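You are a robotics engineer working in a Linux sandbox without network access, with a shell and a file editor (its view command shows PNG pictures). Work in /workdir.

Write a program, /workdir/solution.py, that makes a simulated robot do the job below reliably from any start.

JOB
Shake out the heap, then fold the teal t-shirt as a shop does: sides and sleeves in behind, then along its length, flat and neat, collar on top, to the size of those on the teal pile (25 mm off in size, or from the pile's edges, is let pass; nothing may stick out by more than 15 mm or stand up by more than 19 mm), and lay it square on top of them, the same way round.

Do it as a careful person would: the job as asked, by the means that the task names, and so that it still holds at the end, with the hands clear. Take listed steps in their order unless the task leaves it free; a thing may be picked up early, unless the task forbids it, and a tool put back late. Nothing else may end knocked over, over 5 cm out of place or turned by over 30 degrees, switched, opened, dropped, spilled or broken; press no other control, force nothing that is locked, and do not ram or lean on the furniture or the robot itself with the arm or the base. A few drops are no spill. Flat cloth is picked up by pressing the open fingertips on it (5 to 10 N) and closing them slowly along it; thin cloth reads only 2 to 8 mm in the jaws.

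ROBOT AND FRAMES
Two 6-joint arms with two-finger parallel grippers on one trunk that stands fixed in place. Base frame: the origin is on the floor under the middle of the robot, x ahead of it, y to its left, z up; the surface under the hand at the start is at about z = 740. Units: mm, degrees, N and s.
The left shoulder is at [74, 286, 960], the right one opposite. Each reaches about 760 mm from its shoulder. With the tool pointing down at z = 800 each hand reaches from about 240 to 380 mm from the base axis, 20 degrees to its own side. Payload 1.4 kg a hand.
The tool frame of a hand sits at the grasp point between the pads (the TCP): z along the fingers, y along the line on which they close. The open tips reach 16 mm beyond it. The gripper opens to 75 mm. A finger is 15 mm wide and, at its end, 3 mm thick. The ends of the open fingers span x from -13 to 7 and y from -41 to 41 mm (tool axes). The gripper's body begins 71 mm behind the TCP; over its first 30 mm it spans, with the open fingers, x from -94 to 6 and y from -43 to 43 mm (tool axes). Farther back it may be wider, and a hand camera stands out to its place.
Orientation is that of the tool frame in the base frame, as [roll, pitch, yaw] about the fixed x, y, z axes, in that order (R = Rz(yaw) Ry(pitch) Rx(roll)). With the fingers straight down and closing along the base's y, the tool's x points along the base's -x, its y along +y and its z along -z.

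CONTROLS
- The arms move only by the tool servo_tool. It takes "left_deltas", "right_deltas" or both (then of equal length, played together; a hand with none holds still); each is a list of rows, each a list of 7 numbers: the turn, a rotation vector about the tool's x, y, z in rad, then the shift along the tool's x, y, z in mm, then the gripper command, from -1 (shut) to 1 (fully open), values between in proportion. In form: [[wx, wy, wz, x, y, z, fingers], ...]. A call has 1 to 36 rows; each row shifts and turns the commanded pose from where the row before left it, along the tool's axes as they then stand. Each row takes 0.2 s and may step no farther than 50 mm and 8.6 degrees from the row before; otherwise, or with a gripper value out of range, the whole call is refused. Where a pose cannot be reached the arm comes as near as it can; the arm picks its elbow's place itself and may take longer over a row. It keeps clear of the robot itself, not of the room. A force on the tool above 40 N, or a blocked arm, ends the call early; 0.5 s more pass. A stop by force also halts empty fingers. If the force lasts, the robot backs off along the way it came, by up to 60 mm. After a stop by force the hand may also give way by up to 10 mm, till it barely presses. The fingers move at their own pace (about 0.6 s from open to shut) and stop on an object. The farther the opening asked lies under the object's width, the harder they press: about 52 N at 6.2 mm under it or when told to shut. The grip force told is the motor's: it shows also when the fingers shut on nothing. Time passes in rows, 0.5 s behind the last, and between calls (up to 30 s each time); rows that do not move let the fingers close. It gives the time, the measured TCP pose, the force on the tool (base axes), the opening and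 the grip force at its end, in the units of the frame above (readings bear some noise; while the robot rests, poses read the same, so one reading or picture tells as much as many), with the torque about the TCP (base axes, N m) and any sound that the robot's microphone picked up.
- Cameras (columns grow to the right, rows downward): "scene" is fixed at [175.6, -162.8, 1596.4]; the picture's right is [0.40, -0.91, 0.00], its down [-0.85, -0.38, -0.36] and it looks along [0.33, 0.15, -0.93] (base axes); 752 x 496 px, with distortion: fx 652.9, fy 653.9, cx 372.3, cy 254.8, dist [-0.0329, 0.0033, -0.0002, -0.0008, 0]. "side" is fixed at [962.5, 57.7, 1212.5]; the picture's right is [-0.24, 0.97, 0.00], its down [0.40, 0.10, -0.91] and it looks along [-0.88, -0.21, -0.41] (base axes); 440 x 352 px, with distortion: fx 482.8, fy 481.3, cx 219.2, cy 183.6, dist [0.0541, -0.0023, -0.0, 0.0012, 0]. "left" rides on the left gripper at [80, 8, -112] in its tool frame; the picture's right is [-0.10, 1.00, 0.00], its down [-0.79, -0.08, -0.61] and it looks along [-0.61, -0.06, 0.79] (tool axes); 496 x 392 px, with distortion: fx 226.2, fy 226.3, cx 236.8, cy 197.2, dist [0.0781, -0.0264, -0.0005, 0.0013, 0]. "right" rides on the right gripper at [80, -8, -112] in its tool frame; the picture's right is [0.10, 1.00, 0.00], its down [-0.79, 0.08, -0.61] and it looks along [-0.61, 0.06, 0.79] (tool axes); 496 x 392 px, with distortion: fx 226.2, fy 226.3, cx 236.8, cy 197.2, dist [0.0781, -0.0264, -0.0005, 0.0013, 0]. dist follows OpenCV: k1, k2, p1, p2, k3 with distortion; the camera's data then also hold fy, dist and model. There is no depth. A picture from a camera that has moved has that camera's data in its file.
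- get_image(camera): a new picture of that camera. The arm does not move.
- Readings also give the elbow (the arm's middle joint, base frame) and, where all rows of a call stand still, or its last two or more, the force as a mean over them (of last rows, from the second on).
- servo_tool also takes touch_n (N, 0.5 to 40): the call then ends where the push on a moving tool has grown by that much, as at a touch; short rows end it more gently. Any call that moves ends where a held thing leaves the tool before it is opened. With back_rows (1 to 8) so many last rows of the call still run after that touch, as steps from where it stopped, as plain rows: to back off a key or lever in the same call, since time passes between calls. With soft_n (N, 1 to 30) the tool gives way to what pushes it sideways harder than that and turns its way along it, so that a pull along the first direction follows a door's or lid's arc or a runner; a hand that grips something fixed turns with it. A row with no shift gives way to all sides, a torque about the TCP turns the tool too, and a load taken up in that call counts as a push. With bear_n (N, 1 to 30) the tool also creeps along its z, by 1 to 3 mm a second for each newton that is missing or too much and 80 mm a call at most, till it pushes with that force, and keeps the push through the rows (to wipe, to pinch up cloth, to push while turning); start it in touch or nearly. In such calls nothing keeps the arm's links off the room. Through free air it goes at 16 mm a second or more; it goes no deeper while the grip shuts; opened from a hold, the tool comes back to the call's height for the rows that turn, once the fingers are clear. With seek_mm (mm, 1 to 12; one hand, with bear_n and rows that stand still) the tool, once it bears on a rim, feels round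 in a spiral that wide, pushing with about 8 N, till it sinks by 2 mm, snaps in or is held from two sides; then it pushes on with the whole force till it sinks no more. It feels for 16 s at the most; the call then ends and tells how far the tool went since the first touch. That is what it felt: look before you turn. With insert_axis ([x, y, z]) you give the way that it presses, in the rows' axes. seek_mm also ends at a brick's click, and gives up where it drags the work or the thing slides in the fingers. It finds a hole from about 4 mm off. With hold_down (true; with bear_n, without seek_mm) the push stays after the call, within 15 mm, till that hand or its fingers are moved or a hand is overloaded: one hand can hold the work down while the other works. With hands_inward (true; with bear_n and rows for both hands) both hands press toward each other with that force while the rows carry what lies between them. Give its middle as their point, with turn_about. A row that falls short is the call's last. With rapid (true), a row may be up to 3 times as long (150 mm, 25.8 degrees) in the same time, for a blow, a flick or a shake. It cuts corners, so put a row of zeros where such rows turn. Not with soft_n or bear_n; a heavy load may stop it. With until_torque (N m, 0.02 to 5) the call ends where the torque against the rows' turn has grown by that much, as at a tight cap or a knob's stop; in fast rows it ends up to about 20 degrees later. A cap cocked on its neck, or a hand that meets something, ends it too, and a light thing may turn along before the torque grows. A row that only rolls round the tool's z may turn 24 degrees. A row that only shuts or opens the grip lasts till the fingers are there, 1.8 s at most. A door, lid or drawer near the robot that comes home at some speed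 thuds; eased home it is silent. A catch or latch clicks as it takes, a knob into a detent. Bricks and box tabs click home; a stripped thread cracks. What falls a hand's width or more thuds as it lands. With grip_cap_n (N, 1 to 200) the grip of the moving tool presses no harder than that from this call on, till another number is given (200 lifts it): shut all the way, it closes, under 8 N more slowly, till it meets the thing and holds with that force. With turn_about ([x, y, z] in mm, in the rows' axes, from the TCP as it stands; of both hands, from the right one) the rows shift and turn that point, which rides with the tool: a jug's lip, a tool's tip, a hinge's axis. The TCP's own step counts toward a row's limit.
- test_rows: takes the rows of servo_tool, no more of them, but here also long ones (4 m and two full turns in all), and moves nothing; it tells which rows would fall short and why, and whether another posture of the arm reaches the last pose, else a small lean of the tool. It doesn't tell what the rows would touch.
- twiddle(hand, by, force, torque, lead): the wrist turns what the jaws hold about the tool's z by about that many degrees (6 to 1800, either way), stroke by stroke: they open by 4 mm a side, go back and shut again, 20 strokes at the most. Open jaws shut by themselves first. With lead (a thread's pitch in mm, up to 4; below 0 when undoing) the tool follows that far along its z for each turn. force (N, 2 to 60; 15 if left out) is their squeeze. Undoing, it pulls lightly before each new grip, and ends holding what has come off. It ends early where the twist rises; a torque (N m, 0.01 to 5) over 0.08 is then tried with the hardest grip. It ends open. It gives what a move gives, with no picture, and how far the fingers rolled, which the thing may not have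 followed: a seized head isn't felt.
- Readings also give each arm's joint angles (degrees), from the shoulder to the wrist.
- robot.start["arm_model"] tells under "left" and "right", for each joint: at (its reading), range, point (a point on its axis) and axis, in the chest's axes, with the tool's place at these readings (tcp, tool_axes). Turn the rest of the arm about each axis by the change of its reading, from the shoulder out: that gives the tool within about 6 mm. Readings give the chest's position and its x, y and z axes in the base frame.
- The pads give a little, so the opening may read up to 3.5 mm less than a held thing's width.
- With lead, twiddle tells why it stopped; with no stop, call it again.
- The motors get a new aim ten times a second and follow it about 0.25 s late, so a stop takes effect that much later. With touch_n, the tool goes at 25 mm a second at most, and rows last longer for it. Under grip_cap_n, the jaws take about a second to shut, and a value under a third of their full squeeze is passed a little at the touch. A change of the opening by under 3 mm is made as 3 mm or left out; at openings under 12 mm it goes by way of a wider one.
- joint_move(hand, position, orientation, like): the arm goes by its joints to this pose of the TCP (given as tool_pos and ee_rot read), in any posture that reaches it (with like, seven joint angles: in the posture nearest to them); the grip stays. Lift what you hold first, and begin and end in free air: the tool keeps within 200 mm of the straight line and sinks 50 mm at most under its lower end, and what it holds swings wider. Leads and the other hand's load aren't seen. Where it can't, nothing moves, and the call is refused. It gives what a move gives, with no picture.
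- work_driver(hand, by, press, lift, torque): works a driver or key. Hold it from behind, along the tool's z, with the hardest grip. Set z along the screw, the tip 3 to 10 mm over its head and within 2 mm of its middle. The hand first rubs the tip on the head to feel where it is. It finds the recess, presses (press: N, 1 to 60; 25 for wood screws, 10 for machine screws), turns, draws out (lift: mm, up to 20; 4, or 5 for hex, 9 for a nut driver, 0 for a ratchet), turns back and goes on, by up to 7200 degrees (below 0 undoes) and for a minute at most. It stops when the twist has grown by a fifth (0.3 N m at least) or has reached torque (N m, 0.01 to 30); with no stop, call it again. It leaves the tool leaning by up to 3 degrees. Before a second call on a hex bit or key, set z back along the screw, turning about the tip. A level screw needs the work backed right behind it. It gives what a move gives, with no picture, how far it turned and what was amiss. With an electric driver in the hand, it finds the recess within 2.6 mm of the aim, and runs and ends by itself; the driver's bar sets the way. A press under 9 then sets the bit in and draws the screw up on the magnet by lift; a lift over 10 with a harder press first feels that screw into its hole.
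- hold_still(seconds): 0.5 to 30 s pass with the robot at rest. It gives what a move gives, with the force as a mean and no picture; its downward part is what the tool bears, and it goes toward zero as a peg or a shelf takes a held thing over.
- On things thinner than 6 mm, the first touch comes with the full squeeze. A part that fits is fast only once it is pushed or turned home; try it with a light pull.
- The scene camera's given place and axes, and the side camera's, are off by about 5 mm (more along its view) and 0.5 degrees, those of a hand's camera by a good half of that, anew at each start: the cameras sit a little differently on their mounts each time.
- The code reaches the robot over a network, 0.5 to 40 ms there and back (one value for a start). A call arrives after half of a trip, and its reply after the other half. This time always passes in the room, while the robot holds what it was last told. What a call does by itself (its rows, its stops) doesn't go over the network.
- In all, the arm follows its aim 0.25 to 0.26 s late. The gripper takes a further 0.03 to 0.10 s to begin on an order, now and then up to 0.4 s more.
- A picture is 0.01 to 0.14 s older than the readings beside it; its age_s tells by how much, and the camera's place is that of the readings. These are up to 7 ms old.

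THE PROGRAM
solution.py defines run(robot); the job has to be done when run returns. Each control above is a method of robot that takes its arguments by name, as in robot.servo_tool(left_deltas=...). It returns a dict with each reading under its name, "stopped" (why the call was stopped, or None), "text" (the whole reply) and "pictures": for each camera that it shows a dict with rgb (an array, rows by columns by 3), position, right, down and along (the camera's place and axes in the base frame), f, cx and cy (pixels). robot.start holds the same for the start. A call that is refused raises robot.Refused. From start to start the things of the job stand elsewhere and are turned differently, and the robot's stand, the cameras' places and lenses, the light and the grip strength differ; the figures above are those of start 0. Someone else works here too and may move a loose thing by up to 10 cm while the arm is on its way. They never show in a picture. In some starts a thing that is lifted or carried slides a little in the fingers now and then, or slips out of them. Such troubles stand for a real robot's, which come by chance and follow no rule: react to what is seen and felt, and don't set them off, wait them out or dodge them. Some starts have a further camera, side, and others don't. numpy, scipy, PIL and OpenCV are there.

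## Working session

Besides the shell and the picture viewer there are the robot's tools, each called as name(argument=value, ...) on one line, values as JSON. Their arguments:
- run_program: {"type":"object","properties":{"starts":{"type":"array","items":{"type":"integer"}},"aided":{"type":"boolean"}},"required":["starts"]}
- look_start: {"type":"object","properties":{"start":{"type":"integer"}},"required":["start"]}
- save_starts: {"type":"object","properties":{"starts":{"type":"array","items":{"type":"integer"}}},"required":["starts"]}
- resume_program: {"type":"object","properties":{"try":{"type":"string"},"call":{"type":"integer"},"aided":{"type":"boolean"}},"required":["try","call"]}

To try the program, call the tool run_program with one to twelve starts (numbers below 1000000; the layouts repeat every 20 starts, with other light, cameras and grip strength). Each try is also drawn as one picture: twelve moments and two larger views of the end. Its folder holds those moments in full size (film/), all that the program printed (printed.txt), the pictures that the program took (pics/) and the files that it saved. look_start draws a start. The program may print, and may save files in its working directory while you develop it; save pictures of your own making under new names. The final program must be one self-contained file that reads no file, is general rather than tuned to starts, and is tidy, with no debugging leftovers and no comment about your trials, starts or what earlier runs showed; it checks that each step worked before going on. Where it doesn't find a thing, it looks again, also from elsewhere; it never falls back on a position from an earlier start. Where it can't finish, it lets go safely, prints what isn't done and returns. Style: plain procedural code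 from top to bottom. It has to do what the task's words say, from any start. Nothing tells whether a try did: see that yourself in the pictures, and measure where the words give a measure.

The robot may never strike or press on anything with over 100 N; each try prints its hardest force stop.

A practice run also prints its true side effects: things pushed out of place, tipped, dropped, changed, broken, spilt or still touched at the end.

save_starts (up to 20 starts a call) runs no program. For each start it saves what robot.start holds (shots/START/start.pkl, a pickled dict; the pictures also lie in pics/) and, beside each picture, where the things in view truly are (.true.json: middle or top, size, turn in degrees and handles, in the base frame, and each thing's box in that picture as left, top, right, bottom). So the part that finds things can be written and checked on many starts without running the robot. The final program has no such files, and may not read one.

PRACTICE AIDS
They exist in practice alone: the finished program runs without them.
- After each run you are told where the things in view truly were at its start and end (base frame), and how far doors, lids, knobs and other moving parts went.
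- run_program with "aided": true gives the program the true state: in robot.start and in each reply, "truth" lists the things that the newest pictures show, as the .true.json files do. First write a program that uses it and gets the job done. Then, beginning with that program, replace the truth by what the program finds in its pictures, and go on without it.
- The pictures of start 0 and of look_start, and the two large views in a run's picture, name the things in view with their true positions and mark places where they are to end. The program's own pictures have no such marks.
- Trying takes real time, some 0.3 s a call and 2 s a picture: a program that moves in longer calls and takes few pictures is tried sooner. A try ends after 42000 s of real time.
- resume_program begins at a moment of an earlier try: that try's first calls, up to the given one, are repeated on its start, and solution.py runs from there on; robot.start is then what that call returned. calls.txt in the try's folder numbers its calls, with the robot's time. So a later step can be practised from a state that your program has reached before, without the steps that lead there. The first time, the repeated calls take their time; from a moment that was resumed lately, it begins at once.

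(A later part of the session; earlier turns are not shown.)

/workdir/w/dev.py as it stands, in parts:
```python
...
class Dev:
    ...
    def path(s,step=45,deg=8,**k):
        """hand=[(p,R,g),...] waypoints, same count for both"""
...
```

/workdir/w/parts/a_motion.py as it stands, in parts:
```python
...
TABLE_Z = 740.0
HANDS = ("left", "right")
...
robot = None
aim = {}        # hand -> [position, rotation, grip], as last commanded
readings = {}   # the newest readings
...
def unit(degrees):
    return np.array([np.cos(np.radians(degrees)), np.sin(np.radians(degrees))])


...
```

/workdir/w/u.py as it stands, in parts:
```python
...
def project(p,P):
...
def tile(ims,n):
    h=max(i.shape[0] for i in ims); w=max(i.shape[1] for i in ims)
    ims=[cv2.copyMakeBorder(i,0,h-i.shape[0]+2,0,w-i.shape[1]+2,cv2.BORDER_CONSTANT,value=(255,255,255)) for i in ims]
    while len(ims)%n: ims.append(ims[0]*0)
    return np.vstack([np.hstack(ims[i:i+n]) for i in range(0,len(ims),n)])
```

View /workdir/w/v.png

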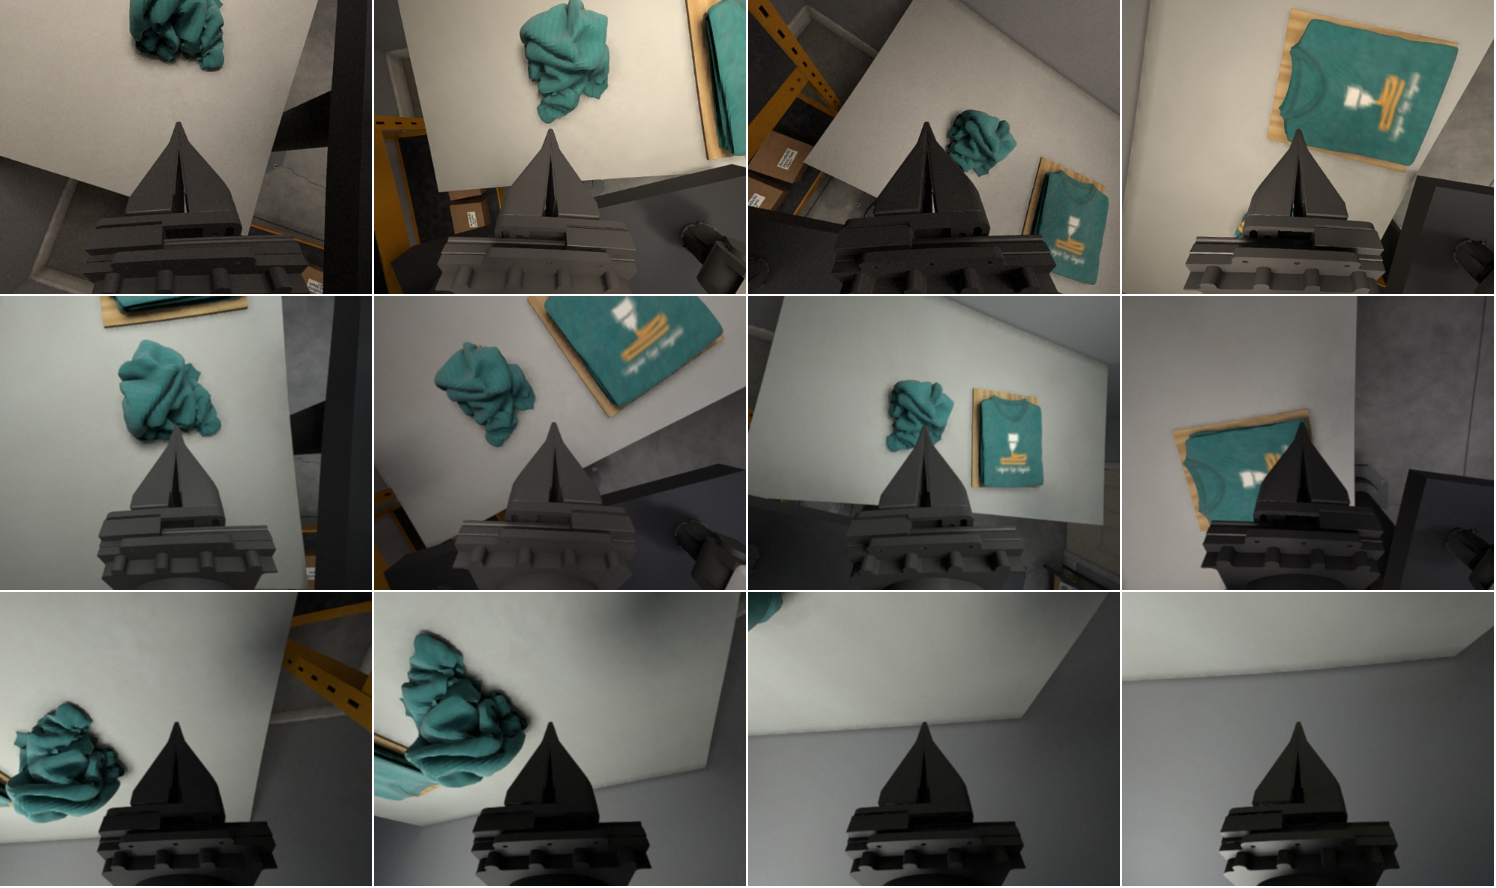

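```bash
cd /workdir; cat > w/parts/b_see.py <<'E'
from a_motion import *
# ---------------------------------------------------------------- outlines on the table

TABLE_SIZE = (800.0, 1400.0)
BOARD_SIZE = (390.0, 320.0)

# The map of the table top: cell size, and the place of every cell.
CELL = 2.5
MAP_ORIGIN = np.array([50.0, -950.0])
MAP_XY = MAP_ORIGIN + CELL * np.moveaxis(np.mgrid[:400, :600], 0, -1)


def rectangle(length, width):
    return np.array([(-1, -1), (1, -1), (1, 1), (-1, 1), (-1, -1)]) * (length / 2, width / 2)


def turned(points, degrees):
    c, s = unit(degrees)
    return np.asarray(points, float) @ np.array([[c, s], [-s, c]])


def placed(points, pose):
    """From a thing's own frame to the base frame; pose is x, y and turn."""
    return turned(points, pose[2]) + pose[:2]


def local(points, pose):
    return turned(np.asarray(points, float) - pose[:2], -pose[2])


def beads(corners, spacing):
    """Points along a counter-clockwise line of corners, and their outward normals."""
    points, normals = [], []
    for a, b in zip(corners[:-1], corners[1:]):
        length = np.linalg.norm(b - a)
        count = max(1, round(length / spacing))
        points += [a + (b - a) * (k + 0.5) / count for k in range(count)]
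        normals += [turned((b - a) / length, -90)] * count
    return np.array(points), np.array(normals)


def on_map(field, points):
    cells = (np.asarray(points, float) - MAP_ORIGIN) / CELL
    return ndimage.map_coordinates(np.asarray(field, np.float32), np.moveaxis(cells, -1, 0).reshape(2, -1),
                                   order=1).reshape(cells.shape[:-1])


def best_poses(field, points, normals, turns, band, unknown=None):
    """For each turn, the place where the field falls off most across the outline; best first."""
    coarse = cv2.GaussianBlur(np.asarray(field, np.float32), (0, 0), band / CELL / 2)[::2, ::2]
    slopes = np.gradient(coarse)
    if unknown is not None:
        slopes = [slope * ~ndimage.binary_dilation(unknown[::2, ::2], iterations=int(band / CELL))
                  for slope in slopes]
    shape = (384, 480)
    spectra = [np.fft.rfft2(slope, shape) for slope in slopes]
    found = []
    for turn in turns:
        cells = np.round(turned(points, turn) / (2 * CELL)).astype(int) % shape
        total = 0
        for spectrum, weight in zip(spectra, turned(normals, turn).T):
            kernel = np.zeros(shape, np.float32)
            np.add.at(kernel, tuple(cells.T), -weight)
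            total = total + spectrum * np.fft.rfft2(kernel).conj()
        score = np.fft.irfft2(total, shape)[:coarse.shape[0], :coarse.shape[1]]
        cell = np.unravel_index(score.argmax(), score.shape)
        found.append((score[cell], np.array([*(MAP_ORIGIN + 2 * CELL * np.array(cell)), turn])))
    return [pose for _, pose in sorted(found, key=lambda item: -item[0])]


def edge_offsets(value_at, points, normals, reach, least):
    """How far along each normal the value falls most steeply; nan where it does not."""
    steps = np.arange(-reach - 4, reach + 4.01, 1.0)
    values = value_at(points[:, None] + normals[:, None] * steps[:, None])
    falls = ndimage.gaussian_filter1d(values[:, :-8] - values[:, 8:], 1.5, axis=1)
    best = np.nan_to_num(falls).argmax(1)
    sure = (falls[np.arange(len(best)), best] > least) & (best > 0) & (best < falls.shape[1] - 1)
    return np.where(sure, steps[best + 4], np.nan)


def settle(field, points, normals, pose, reaches=(25, 12, 8)):
    """Draws an outline onto the field's edge; gives the pose and what is left at each point."""
    def offsets(reach):
        return edge_offsets(lambda p: on_map(field, p), placed(points, pose), turned(normals, pose[2]), reach, 0.3)

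    pose = np.array(pose, float)
    for reach in reaches:
        off = offsets(reach)
        sure = np.isfinite(off)
        if sure.sum() < 5:
            break
        across = turned(normals[sure], pose[2])
        goal = placed(points[sure], pose) + across * off[sure, None]
        pose = pose + least_squares(
            lambda step: np.r_[((placed(points[sure], pose + step) - goal) * across).sum(1), 0.05 * step],
            np.zeros(3), loss="cauchy", f_scale=reach / 3).x
    return pose, offsets(30)


# ---------------------------------------------------------------- seeing

# Two postures of both arms; their four pictures cover the part of the table that is in reach.
VIEWS = ({"left": (2, 25, 79, 71, -43, -100), "right": (52, -2, 91, 74, -28, -106)},
         {"left": (-55, 3, 69, 79, 37, 110), "right": (-16, 24, 60, 82, -24, -110)})
# What the shut gripper hides of its own camera's picture, in focal lengths from the centre.
GRIPPER_SHADOW = np.array([(-0.08, -0.22), (0.08, -0.22), (0.38, 0.22), (0.44, 0.41), (0.86, 0.45),
                           (0.86, 1.5), (-0.86, 1.5), (-0.86, 0.45), (-0.44, 0.41), (-0.38, 0.22)])

world = {}   # the poses of the table, the board and the pile, as last seen
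skew = {}    # (view, hand) -> how the hand is truly turned against its reading, in degrees


def prepare(picture, pivot=None):
    """Adds to a picture its brightness, tealness and woodness, and how far each pixel is from its rims."""
    rgb = picture["rgb"].astype(np.float32)
    clear = np.ones(rgb.shape[:2], np.uint8)
    if pivot is not None:
        shadow = GRIPPER_SHADOW * picture["f"] + (picture["cx"], picture["cy"])
        cv2.fillPoly(clear, [shadow.round().astype(np.int32)], 0)
    bright, spread = rgb.mean(2), np.ptp(rgb, axis=2)
    plain = (clear > 0) & (spread < 0.35 * bright)
    white = np.median(rgb[plain & (bright >= np.percentile(bright[plain], 60))], axis=0)
    red, green, blue = np.moveaxis(cv2.GaussianBlur(rgb / white, (0, 0), 0.6), -1, 0)
    return {**picture,
            "pivot": np.array(picture["position"] if pivot is None else pivot, float),
            "colour": np.dstack([red, green, blue]),
            "light": np.log((red + green + blue) / 3 + 0.05),
            "teal": np.clip((np.minimum(green, 1.15 * blue) - red) / (green + red + 0.08) / 0.27, 0, 1),
            "wood": np.clip((red - blue) / (red + blue + 0.15) / 0.27, 0, 1),
            "clear": cv2.distanceTransform(np.pad(clear, 1), cv2.DIST_L2, 3)[1:-1, 1:-1]}


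def eye(picture, turn):
    """Place and axes of a camera once its hand is turned by the given rotation vector."""
    rotation = Rotation.from_rotvec(np.radians(turn)).as_matrix()
    place = picture["pivot"] + rotation @ (picture["position"] - picture["pivot"])
    return place, rotation @ np.array([picture["right"], picture["down"], picture["along"]]).T


def in_picture(picture, turn, layer, points, z):
    """A layer of the picture at points of a level plane; nan where these are not in view."""
    place, axes = eye(picture, turn)
    ray = (points - place[:2]) @ axes[:2] + (z - place[2]) * axes[2]
    x, y = np.moveaxis(np.clip(ray[..., :2] / np.maximum(ray[..., 2:], 1), -1.4, 1.4), -1, 0)
    k1, k2, p1, p2, k3 = picture["dist"]
    r2 = x * x + y * y
    scale = 1 + k1 * r2 + k2 * r2 ** 2 + k3 * r2 ** 3
    u = picture["f"] * (x * scale + 2 * p1 * x * y + p2 * (r2 + 2 * x * x)) + picture["cx"]
    v = picture["fy"] * (y * scale + p1 * (r2 + 2 * y * y) + 2 * p2 * x * y) + picture["cy"]
    u, v = np.atleast_2d(u).astype(np.float32), np.atleast_2d(v).astype(np.float32)
    values = cv2.remap(picture[layer], u, v, cv2.INTER_LINEAR)
    values[(cv2.remap(picture["clear"], u, v, cv2.INTER_LINEAR) < 2) | (np.atleast_2d(r2) > 1.95)] = np.nan
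    return values


def chart(pictures, layer, z):
    """Maps a layer at height z, each cell mostly from the picture that sees it best."""
    total, weights = 0, 1e-9
    for key, picture in pictures.items():
        place, _ = eye(picture, skew[key])
        slant = np.linalg.norm(MAP_XY - place[:2], axis=-1) / (place[2] - z)
        margin = np.nan_to_num(in_picture(picture, skew[key], "clear", MAP_XY, z))
        weight = np.minimum(margin / 15, 1) ** 2 / (0.4 + slant ** 2) ** 4
        values = np.nan_to_num(in_picture(picture, skew[key], layer, MAP_XY, z))
        weight = weight[..., None] if values.ndim == 3 else weight
        total, weights = total + weight * values, weights + weight
    return (total / weights).astype(np.float32), weights > 1e-8


def align(pictures, landmarks, reaches):
    """Adjusts the pictures' skews and the landmarks' poses till all agree on the landmarks' edges."""
    keys = list(pictures)
    for reach in reaches:
        sightings = []
        for name, (size, layer, z, least) in landmarks.items():
            points, normals = beads(rectangle(*size), 15)
            where, across = placed(points, world[name]), turned(normals, world[name][2])
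            for key, picture in pictures.items():
                off = edge_offsets(lambda p: in_picture(picture, skew[key], layer, p, z), where, across, reach, least)
                sure = np.isfinite(off)
                place, axes = eye(picture, skew[key])
                rays = np.c_[where[sure] + across[sure] * off[sure, None], np.full(sure.sum(), z)] - place
                pixel = (rays ** 2).sum(1) / (place[2] - z) / 230
                sightings.append((list(landmarks).index(name), keys.index(key), z, rays @ axes,
                                  points[sure], normals[sure], pixel))

        def misfit(state):
            poses, turns = np.split(state.reshape(-1, 3), [len(landmarks)])
            errors = []
            for thing, index, z, rays, points, normals, pixel in sightings:
                place, axes = eye(pictures[keys[index]], turns[index])
                rays = rays @ axes.T
                hits = place[:2] + rays[:, :2] * (z - place[2]) / rays[:, 2:]
                errors.append(((local(hits, poses[thing]) - points) * normals).sum(1) / pixel)
            for key, turn in zip(keys, turns):
                alike = [other for other_key, other in zip(keys, turns) if other_key[1] == key[1]]
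                errors.append(turn if key[1] == "scene" else 0.5 * (turn - np.mean(alike, axis=0)) + 0.02 * turn)
            return np.concatenate(errors)

        start = np.r_[[world[name] for name in landmarks], [skew[key] for key in keys]].ravel()
        state = least_squares(misfit, start, loss="cauchy", f_scale=max(0.6, reach / 12), max_nfev=15).x
        poses, turns = np.split(state.reshape(-1, 3), [len(landmarks)])
        world.update(zip(landmarks, poses))
        skew.update(zip(keys, turns))


def calibrate(scene, pictures):
    """Finds the table, the board and the true direction of each hand camera's view."""
    points, normals = beads(rectangle(*TABLE_SIZE), 20)
    everything = {(0, "scene"): scene, **pictures}
    skew[0, "scene"] = np.zeros(3)
    light, seen = chart({(0, "scene"): scene}, "light", TABLE_Z)
    world["table"] = best_poses(light, points, normals, range(-30, 31), 8, ~seen)[0]
    rim, across = placed(points, world["table"]), turned(normals, world["table"][2])
    probes = np.array([rim - 16 * across, rim + 16 * across])
    trials = np.mgrid[-7.5:8:1.5, -7.5:8:1.5, -7.5:8:1.5].reshape(3, -1).T
    for hand in HANDS:
        own = [key for key in pictures if key[1] == hand]
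        contrast = [sum(np.nansum(np.clip(np.subtract(*in_picture(pictures[key], turn, "light", probes, TABLE_Z)),
                                          -0.5, 0.5)) for key in own) for turn in trials]
        skew.update({key: trials[np.argmax(contrast)] for key in own})
    landmarks = {"table": (TABLE_SIZE, "light", TABLE_Z, 0.08)}
    align(everything, landmarks, (40, 25, 12))
    wood, _ = chart(pictures, "wood", TABLE_Z + 7)
    world["board"] = best_poses(wood * over_table(MAP_XY, -10), *beads(rectangle(*BOARD_SIZE), 10),
                                range(-90, 90, 2), 10)[0]
    landmarks["board"] = (BOARD_SIZE, "wood", TABLE_Z + 7, 0.35)
    align(everything, landmarks, (20, 10, 6))


def over_table(points, margin=0):
    return (np.abs(local(points, world["table"])) < np.array(TABLE_SIZE) / 2 - margin).all(-1)
E
cat > w/t_cal.py <<'E'
import sys,pickle,time; sys.path.insert(0,'w'); sys.path.insert(0,'w/parts')
from u import tile
import b_see as c
from b_see import *
np.set_printoptions(precision=1,suppress=True,linewidth=160)
ims=[]; OUT={}
for s in (20, 21, 22, 24, 25, 27, 29, 32, 33, 34, 38, 39):
    pics,t=pickle.load(open(f'runs/009_start{s}/pics.pkl','rb'))
    for p in pics:
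        for k in ('position','right','down','along'): p[k]=np.array(p[k],float)
    P={(int(p['tag'][1]),p['cam']):prepare(p,p['tcp']) for p in pics[1:5]}
    t0=time.time(); skew.clear(); calibrate(prepare(pics[0]),P)
    b=t['shirt board']
    print(s,'%.1fs'%(time.time()-t0),'tab',world['table'],'board err',world['board']-[*b['centre'][:2],b['yaw']+90],' '.join(f"{k[1][0]}{k[0]}{v}" for k,v in skew.items()))
    OUT[s]=(dict(world),dict(skew))
    col,seen=chart(P,'colour',743); im=np.clip(col[::-1,::-1,::-1]*170,0,255).astype(np.uint8).copy()
    px=lambda q:tuple(int(round(v)) for v in (np.array([599,399])-((np.array(q[:2])-MAP_ORIGIN)/CELL)[::-1]))
    for nm,sz in (('table',TABLE_SIZE),('board',BOARD_SIZE)):
        for q in placed(beads(rectangle(*sz),25)[0],world[nm]): cv2.circle(im,px(q),1,(0,0,255),-1)
    for q in t['teal t-shirt']['own_corners']: cv2.circle(im,px(q),2,(255,0,255),-1)
    ims.append(cv2.resize(im,(480,320),interpolation=cv2.INTER_AREA))
cv2.imwrite('w/v.png',tile(ims,3)); pickle.dump(OUT,open('w/cal9.pkl','wb'))
E
python3 w/t_cal.py
```

```text
20 1.8s tab [ 628.2 -172.3  -14.4] board err [ 6.9 -2.2 -0.4] s0[-0.4 -0.9 -0.4] l0[-0.9  0.3  1.5] l1[-1.2 -0.3  1.2] r0[ 0.1 -3.  -2.9] r1[-0.1 -2.1  0.3]
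21 1.7s tab [640.2 306.   -7.4] board err [13.2  6.4 -0.2] s0[ 0.2 -0.9  0.1] l0[ 0.1 -0.9  0.7] l1[-1.6 -0.6  1.1] r0[-2.2 -0.9  0.8] r1[2.9 0.5 0.5]
22 2.1s tab [ 556.4 -350.2   -3.8] board err [ 47.7 -21.3 -89.5] s0[1.2 0.3 0.1] l0[ 6.4 -2.4 -9.1] l1[ 6.4  1.2 -5.2] r0[-4.1  2.2  1.2] r1[-5.6  2.4 -0.7]
24 1.8s tab [ 525.9 -417.4  -12.3] board err [-6.4  0.5 -0.3] s0[ 0.3  0.6 -0.3] l0[1.8 2.1 0.3] l1[-0.6  0.6  1.4] r0[1.2 1.3 0.5] r1[ 2.2 -0.1  0.5]
25 1.9s tab [ 551.5 -401.1   -7.2] board err [19.7  1.7  0.2] s0[-0.4 -1.3  1.1] l0[-2.4  3.8  2.4] l1[4.  4.  2.1] r0[ 2.2 -2.5 -1.7] r1[-0.4 -5.1 -1.3]
27 1.9s tab [632.1 248.7   6.3] board err [ 51.1 860.  -86.8] s0[-4.3 -5.5 11.4] l0[-0.9 -0.6 16.9] l1[ 0.2 -1.1 13.5] r0[-10.  -13.7  17.9] r1[-11.3 -20.3  16.9]
29 1.8s tab [ 523.3 -393.3  -11.6] board err [-16.6  -3.   -4.9] s0[ 0.  -1.8 -4.5] l0[-1.3 -5.7 -5. ] l1[-2.4 -2.1 -5.5] r0[-0.5  1.  -5.4] r1[ 1.4  2.4 -5.8]
32 1.9s tab [ 707.9 -362.1   14.8] board err [5.8 3.2 0.5] s0[0.9 0.5 0.4] l0[-5.3  2.9  4.1] l1[-4.8  0.8  3.6] r0[ 4.9 -1.  -1.8] r1[ 0.1 -4.8 -1.3]
33 1.8s tab [ 654.9 -203.3    9.4] board err [ 3.9 -5.6 -0.9] s0[ 0.  -1.2 -1.1] l0[-2.1  1.4  4.2] l1[-4.9  0.1  3.1] r0[-2.1 -1.6 -0.6] r1[-0.4  0.5 -0.5]
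34 2.0s tab [ 684.6 -354.1   11.7] board err [-8.1  4.1 -1.5] s0[ 0.2  0.1 -1. ] l0[ 1.5 -2.  -3.5] l1[ 2.4 -1.  -3.1] r0[-11.   -3.4  -0.9] r1[ 1.5 -0.1 -4.1]
38 1.7s tab [ 629.8 -219.7    7.3] board err [ 13.9  22.9 -92.2] s0[ 1.3 -0.3 -2.9] l0[ 1.7 -4.1 -5.4] l1[ 2.6 -2.1 -4.6] r0[-3.4  1.3 -7.5] r1[-0.1  4.6 -7.5]
39 2.1s tab [ 661.7 -184.5   11. ] board err [ 15.9  35.1 -91. ] s0[-0.3 -0.4 -0.8] l0[-0.1 -2.5 -3.8] l1[ 1.2 -1.2 -0.3] r0[-2.8  0.5 -2.4] r1[ 0.2  3.2 -2.5]
```

View /workdir/w/v.png

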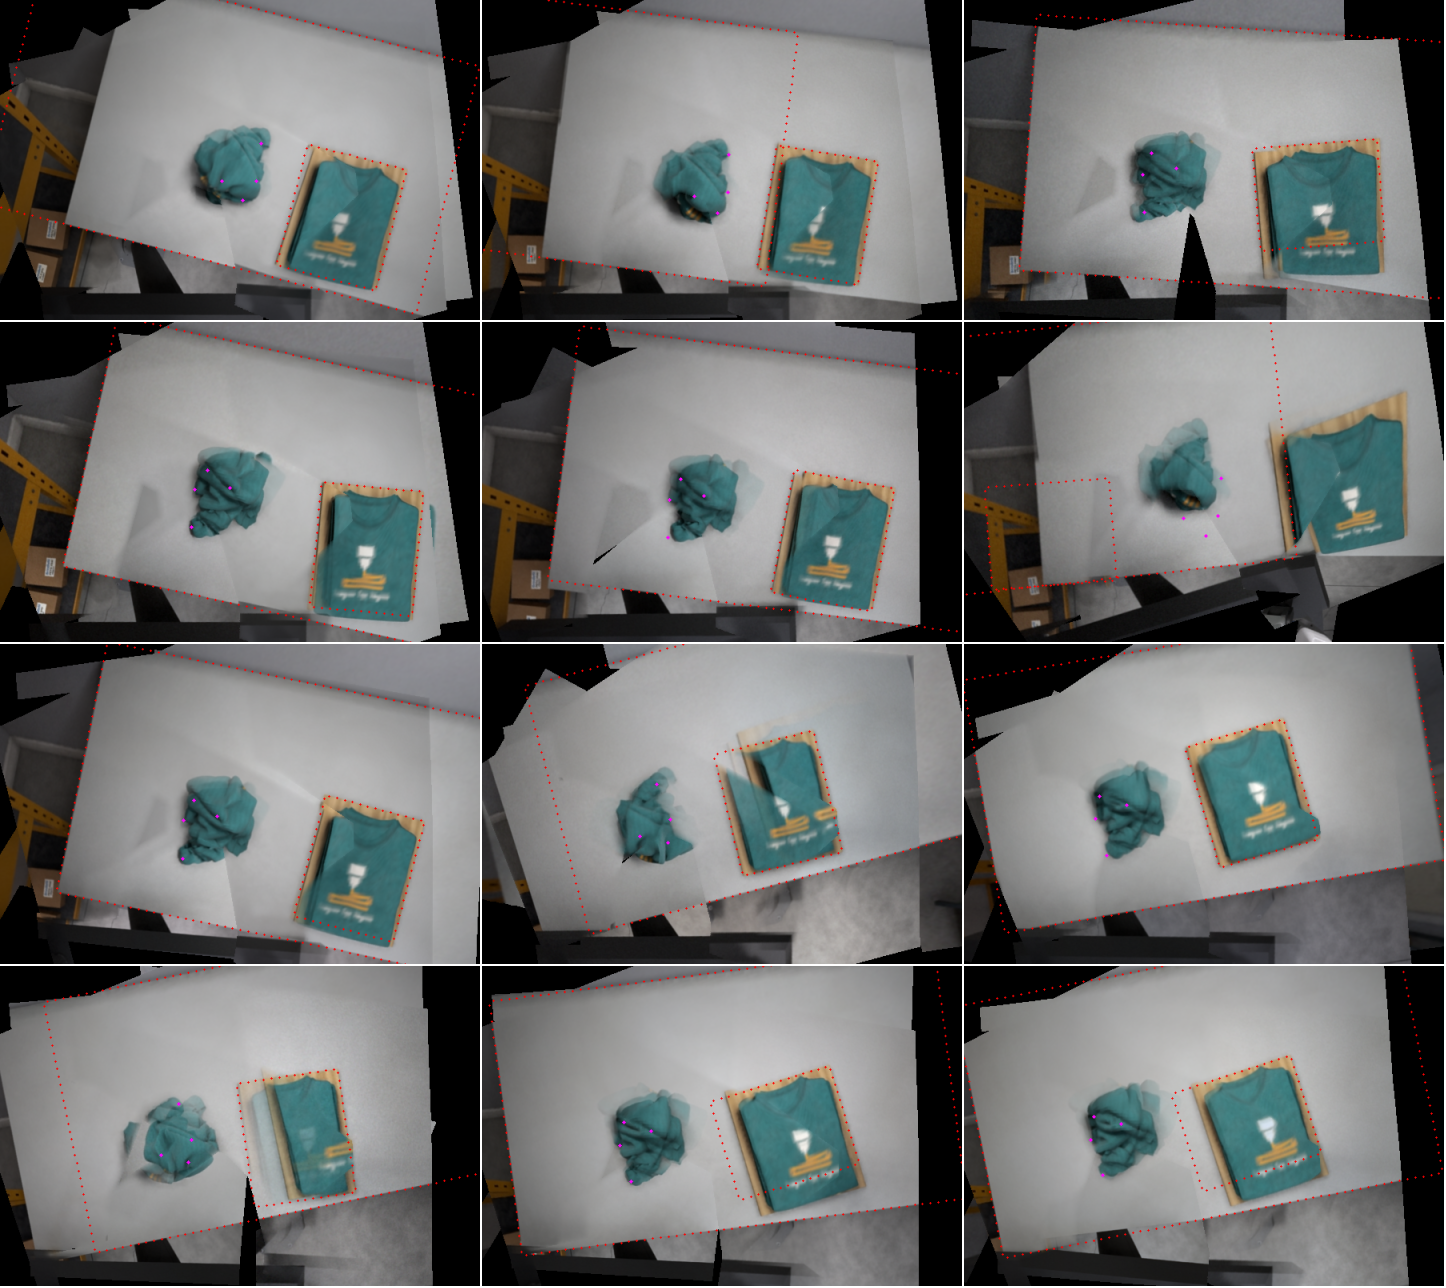

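```bash
cd /workdir; python3 - <<'E'
s=open('w/parts/b_see.py').read()
s=s.replace('''MAP_ORIGIN = np.array([50.0, -950.0])
MAP_XY = MAP_ORIGIN + CELL * np.moveaxis(np.mgrid[:400, :600], 0, -1)''','''MAP_ORIGIN = np.array([50.0, -1000.0])
MAP_XY = MAP_ORIGIN + CELL * np.moveaxis(np.mgrid[:440, :640], 0, -1)''')
a=s.index('def best_poses'); b=s.index('def edge_offsets')
s=s[:a]+'''def slopes_of(field, band):
    """The field's gradient on a map of half the size, smoothed over band mm; nan counts as no slope."""
    slopes = np.gradient(cv2.GaussianBlur(np.asarray(field, np.float32), (5, 5), 1)[::2, ::2])
    return np.array([cv2.GaussianBlur(np.nan_to_num(slope), (0, 0), band / CELL / 2) for slope in slopes])


def best_poses(slopes, points, normals, turns):
    """For each turn, the place where a field falls off most across the outline; best first."""
    shape = (384, 480)
    spectra = np.fft.rfft2(slopes, shape)
    found = []
    for turn in turns:
        cells = np.round(turned(points, turn) / (2 * CELL)).astype(int) % shape
        kernel = np.zeros((2, *shape), np.float32)
        np.add.at(kernel, (slice(None), *cells.T), -turned(normals, turn).T)
        score = np.fft.irfft2((spectra * np.fft.rfft2(kernel).conj()).sum(0), shape)
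        score = score[:slopes.shape[1], :slopes.shape[2]]
        cell = np.unravel_index(score.argmax(), score.shape)
        found.append((score[cell], np.array([*(MAP_ORIGIN + 2 * CELL * np.array(cell)), turn])))
    return [pose for _, pose in sorted(found, key=lambda item: -item[0])]


'''+s[b:]
s=s.replace('''skew = {}    # (view, hand) -> how the hand is truly turned against its reading, in degrees''','''skew = {}    # (view, camera) -> how it is truly turned (degrees) and shifted (mm) against its reading''')
s=s.replace('''def eye(picture, turn):
    """Place and axes of a camera once its hand is turned by the given rotation vector."""
    rotation = Rotation.from_rotvec(np.radians(turn)).as_matrix()
    place = picture["pivot"] + rotation @ (picture["position"] - picture["pivot"])''','''def eye(picture, error):
    """Place and axes of a camera, corrected by a skew."""
    rotation = Rotation.from_rotvec(np.radians(error[:3])).as_matrix()
    place = picture["pivot"] + error[3:] + rotation @ (picture["position"] - picture["pivot"])''')
s=s.replace("def in_picture(picture, turn, layer","def in_picture(picture, error, layer").replace("    place, axes = eye(picture, turn)\n    ray =","    place, axes = eye(picture, error)\n    ray =")
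a=s.index('        def misfit(state)'); b=s.index('def over_table')
s=s[:a]+'''        def split(state):
            return state[:3 * len(landmarks)].reshape(-1, 3), state[3 * len(landmarks):].reshape(-1, 6)

        def misfit(state):
            poses, errors = split(state)
            terms, tolerance = [], max(0.7, reach / 10)
            for thing, index, z, rays, points, normals, pixel in sightings:
                place, axes = eye(pictures[keys[index]], errors[index])
                rays = rays @ axes.T
                hits = place[:2] + rays[:, :2] * (z - place[2]) / rays[:, 2:]
                off = ((local(hits, poses[thing]) - points) * normals).sum(1) / pixel
                terms.append(np.sign(off) * np.sqrt(np.log1p((off / tolerance) ** 2)))
            for key, error in zip(keys, errors):
                alike = np.mean([other[:3] for name, other in zip(keys, errors) if name[1] == key[1]], axis=0)
                terms.append(error[:3] / 0.35 if key[1] == "scene" else np.r_[error[:3] - alike, alike / 4])
                terms.append(error[3:] / 3.5)
            return np.concatenate(terms)

        start = np.concatenate([world[name] for name in landmarks] + [skew[key] for key in keys])
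        poses, errors = split(least_squares(misfit, start, max_nfev=12).x)
        world.update(zip(landmarks, poses))
        skew.update(zip(keys, errors))


def calibrate(scene, pictures):
    """Finds the table, the board and the true direction of each hand camera's view."""
    points, normals = beads(rectangle(*TABLE_SIZE), 20)
    everything = {(0, "scene"): scene, **pictures}
    skew.update({key: np.zeros(6) for key in everything})
    slopes = sum(slopes_of(in_picture(picture, skew[key], "light", MAP_XY, TABLE_Z), 20)
                 for key, picture in everything.items())
    world["table"] = best_poses(slopes, points, normals, range(-30, 31, 2))[0]
    landmarks = {"table": (TABLE_SIZE, "light", TABLE_Z, 0.1)}
    align(everything, landmarks, (80, 60, 40, 20, 10))
    teal, _ = chart(pictures, "teal", TABLE_Z + 40)
    world["board"] = best_poses(slopes_of(teal, 8), *beads(rectangle(*PILE_SIZE), 10), range(-90, 90, 2))[0]
    landmarks["board"] = (BOARD_SIZE, "wood", TABLE_Z + 7, 0.35)
    align(everything, landmarks, (35, 25, 12, 6))


'''+s[b:]
s=s.replace("BOARD_SIZE = (390.0, 320.0)","BOARD_SIZE = (390.0, 320.0)\nPILE_SIZE = (372.0, 286.0)")
open('w/parts/b_see.py','w').write(s)
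t=open('w/t_cal.py').read().replace('[599,399]','[639,439]').replace('(480,320)','(480,330)').replace('{v}','{v[:3]}').replace("    OUT[s]","    print('      shifts',np.abs(np.array(list(skew.values()))[:,3:]).max(1))\n    OUT[s]")
open('w/t_cal.py','w').write(t)
E
python3 w/t_cal.py
```

```text
20 2.2s tab [ 556.4 -424.9  -14.5] board err [2.5 2.2 0.2] s0[-0.2 -0.2 -0.2] l0[-0.3  0.8  1.3] r0[ 0.7 -0.7  0.8] l1[-0.9 -0.3  1.4] r1[ 0.8 -1.5  0.9]
      shifts [4.3 1.5 3.3 4.6 5.8]
21 2.0s tab [ 544.8 -381.3   -7.6] board err [ 3.4  1.8 -0. ] s0[-0.  -0.3 -0.2] l0[ 0.3 -0.7  0.4] r0[-2.6  1.1  0.3] l1[-1.6 -0.4  0.6] r1[1.6 1.6 0.4]
      shifts [3.8 3.3 6.9 3.3 4. ]
22 2.0s tab [ 558.9 -359.2   -3.4] board err [-2.4  4.2  0.1] s0[ 0.5 -1.1  0.2] l0[ 3.6 -1.8 -6.8] r0[1.5 0.1 1.4] l1[ 6.4  0.7 -4.8] r1[1.8 4.  1.2]
      shifts [5.4 1.9 2.9 8.1 6.2]
24 2.1s tab [ 538.2 -421.2  -11.8] board err [ 0.5  1.2 -0.6] s0[-0.   0.1 -0. ] l0[0.2 1.  1.2] r0[1.  0.5 0.5] l1[-0.8 -0.1  1.7] r1[ 2.1 -1.3  0.8]
      shifts [0.6 1.6 4.4 6.6 4.2]
25 2.1s tab [ 535.  -412.7   -8.5] board err [ 9.7 -1.  -0.4] s0[-0.5 -0.8 -0.1] l0[-1.7 -6.5 -7.6] r0[ 1.6 -1.9 -2.5] l1[ 1.5 -6.5 -3. ] r1[-0.4 -3.4 -2.6]
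      shifts [6.  2.8 1.5 2.5 5.6]
27 2.4s tab [ 538.8 -410.2  -10.9] board err [-11.9  83.8 -96.8] s0[-0.4 -0.3  0.2] l0[ 1.1 -2.2 -1.4] r0[ 5.6 -2.3 -1.9] l1[ 2.3 -0.6 -1. ] r1[ 6.2  1.9 -0.9]
      shifts [2.2 2.7 4.3 1.5 7. ]
29 2.1s tab [ 543.2 -383.3   -7.5] board err [ 4.1  3.  -0.6] s0[-0.  -0.3 -0.3] l0[-1.  -4.  -0.8] r0[-0.4  1.2 -1.2] l1[-2.2 -1.2 -1.2] r1[ 1.9  0.1 -1. ]
      shifts [3.4 9.9 4.5 8.5 5.8]
32 2.2s tab [ 667.3 -212.7   14.4] board err [ 12.1 -25.9   0.3] s0[0.7 0.4 0.1] l0[-3.8  2.8  2.6] r0[ 0.9 -2.6 -1.5] l1[-4.   1.5  3. ] r1[ 0.  -4.3 -1.6]
      shifts [2.9 1.3 2.1 3.1 4.2]
33 1.7s tab [ 651.7 -198.5   10. ] board err [ 3.1 -3.  -0.3] s0[ 0.1 -0.8 -0.3] l0[-1.8  1.7  4.6] r0[-1.5 -0.8 -0.1] l1[-4.8  0.2  3.6] r1[-0.3  0.3  0.1]
      shifts [6.1 3.6 3.1 4.4 0.8]
34 1.7s tab [ 653.3 -167.7   12.5] board err [ 1.2  3.8 -0.5] s0[-0.1 -0.  -0.2] l0[ 1.5 -2.2 -2.5] r0[ 1.6 -1.2 -3.1] l1[ 2.9 -1.  -1.7] r1[ 0.4 -1.6 -3. ]
      shifts [1.  0.9 3.7 7.  5.1]
38 1.8s tab [ 640.6 -212.3   10.2] board err [ 5.   4.8 -0.2] s0[ 0.3 -0.2 -0.3] l0[ 1.4 -2.9 -2.3] r0[ 1.8  1.8 -5.8] l1[ 2.7 -1.8 -1.7] r1[ 2.3  2.6 -5. ]
      shifts [ 4.   1.4  0.3  6.8 10.8]
39 2.0s tab [ 660.7 -175.8   11.7] board err [-5.9 -0.2 -0.5] s0[-0. -0. -0.] l0[ 1.7  1.  -0.5] r0[-2.   1.1 -2.1] l1[ 1.3 -0.9  0.3] r1[ 0.8  2.8 -2. ]
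      shifts [2.3 1.8 4.5 4.3 4.3]
```

View /workdir/w/v.png

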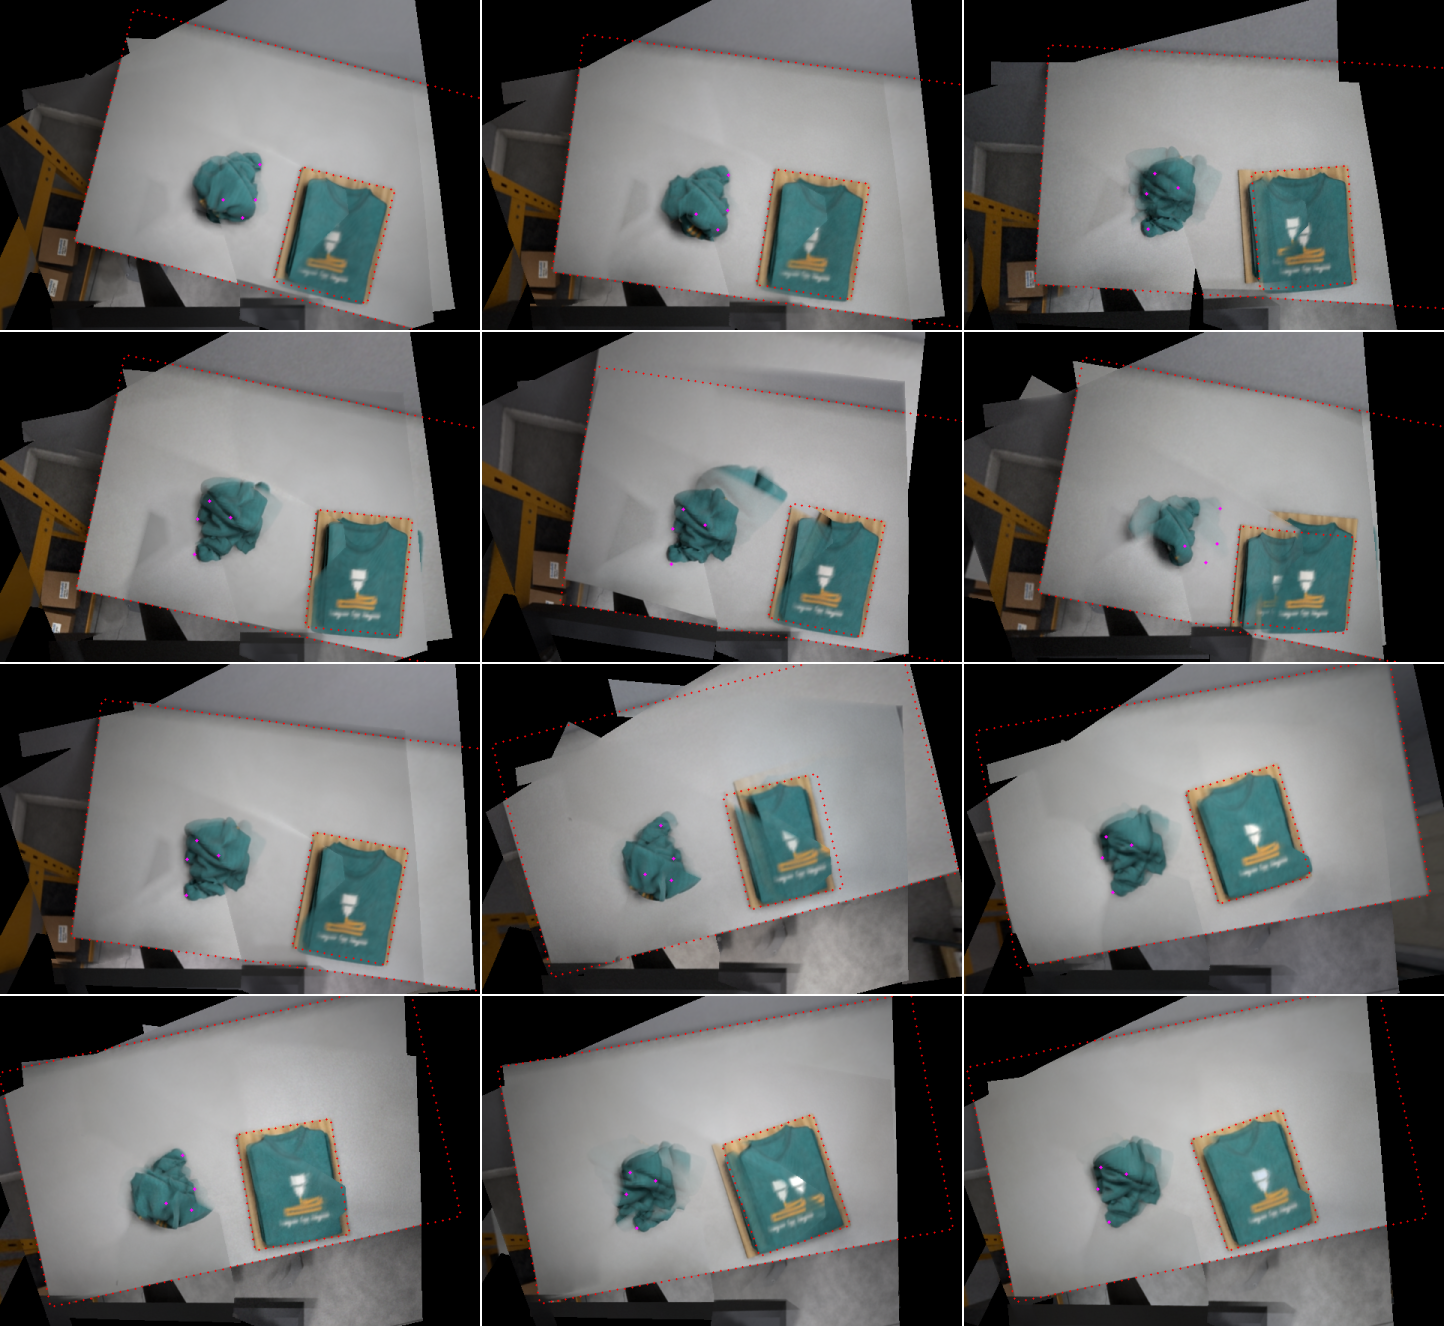

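```bash
cd /workdir; cat > w/t_ov.py <<'E'
import sys,pickle,time; sys.path.insert(0,'w'); sys.path.insert(0,'w/parts')
from u import tile,project
from b_see import *
OUT=pickle.load(open('w/cal9.pkl','rb')); ims=[]
for s in map(int,sys.argv[1:]):
    pics,t=pickle.load(open(f'runs/009_start{s}/pics.pkl','rb')); W,S=OUT[s]
    for p in pics[:5]:
        for k in ('position','right','down','along'): p[k]=np.array(p[k],float)
        key=(0,'scene') if p['cam']=='scene' else (int(p['tag'][1]),p['cam']); p['pivot']=p.get('tcp',p['position'])
        pl,ax=eye(p,S[key]); q=dict(p,position=pl,right=ax[:,0],down=ax[:,1],along=ax[:,2])
        im=np.clip((p['rgb'][:,:,::-1]/255.)**0.7*255,0,255).astype(np.uint8).copy()
        for nm,sz,z in (('table',TABLE_SIZE,740),('board',BOARD_SIZE,747)):
            B=placed(beads(rectangle(*sz),25)[0],W[nm])
            for a in project(q,np.c_[B,np.full(len(B),z)]): cv2.circle(im,tuple(int(round(v)) for v in a),1,(0,0,255),-1)
        ims.append(cv2.resize(im,(370,292),interpolation=cv2.INTER_AREA))
cv2.imwrite('w/v.png',tile(ims,5))
E
python3 w/t_ov.py 25 27 32
```

```text
(no output)
```

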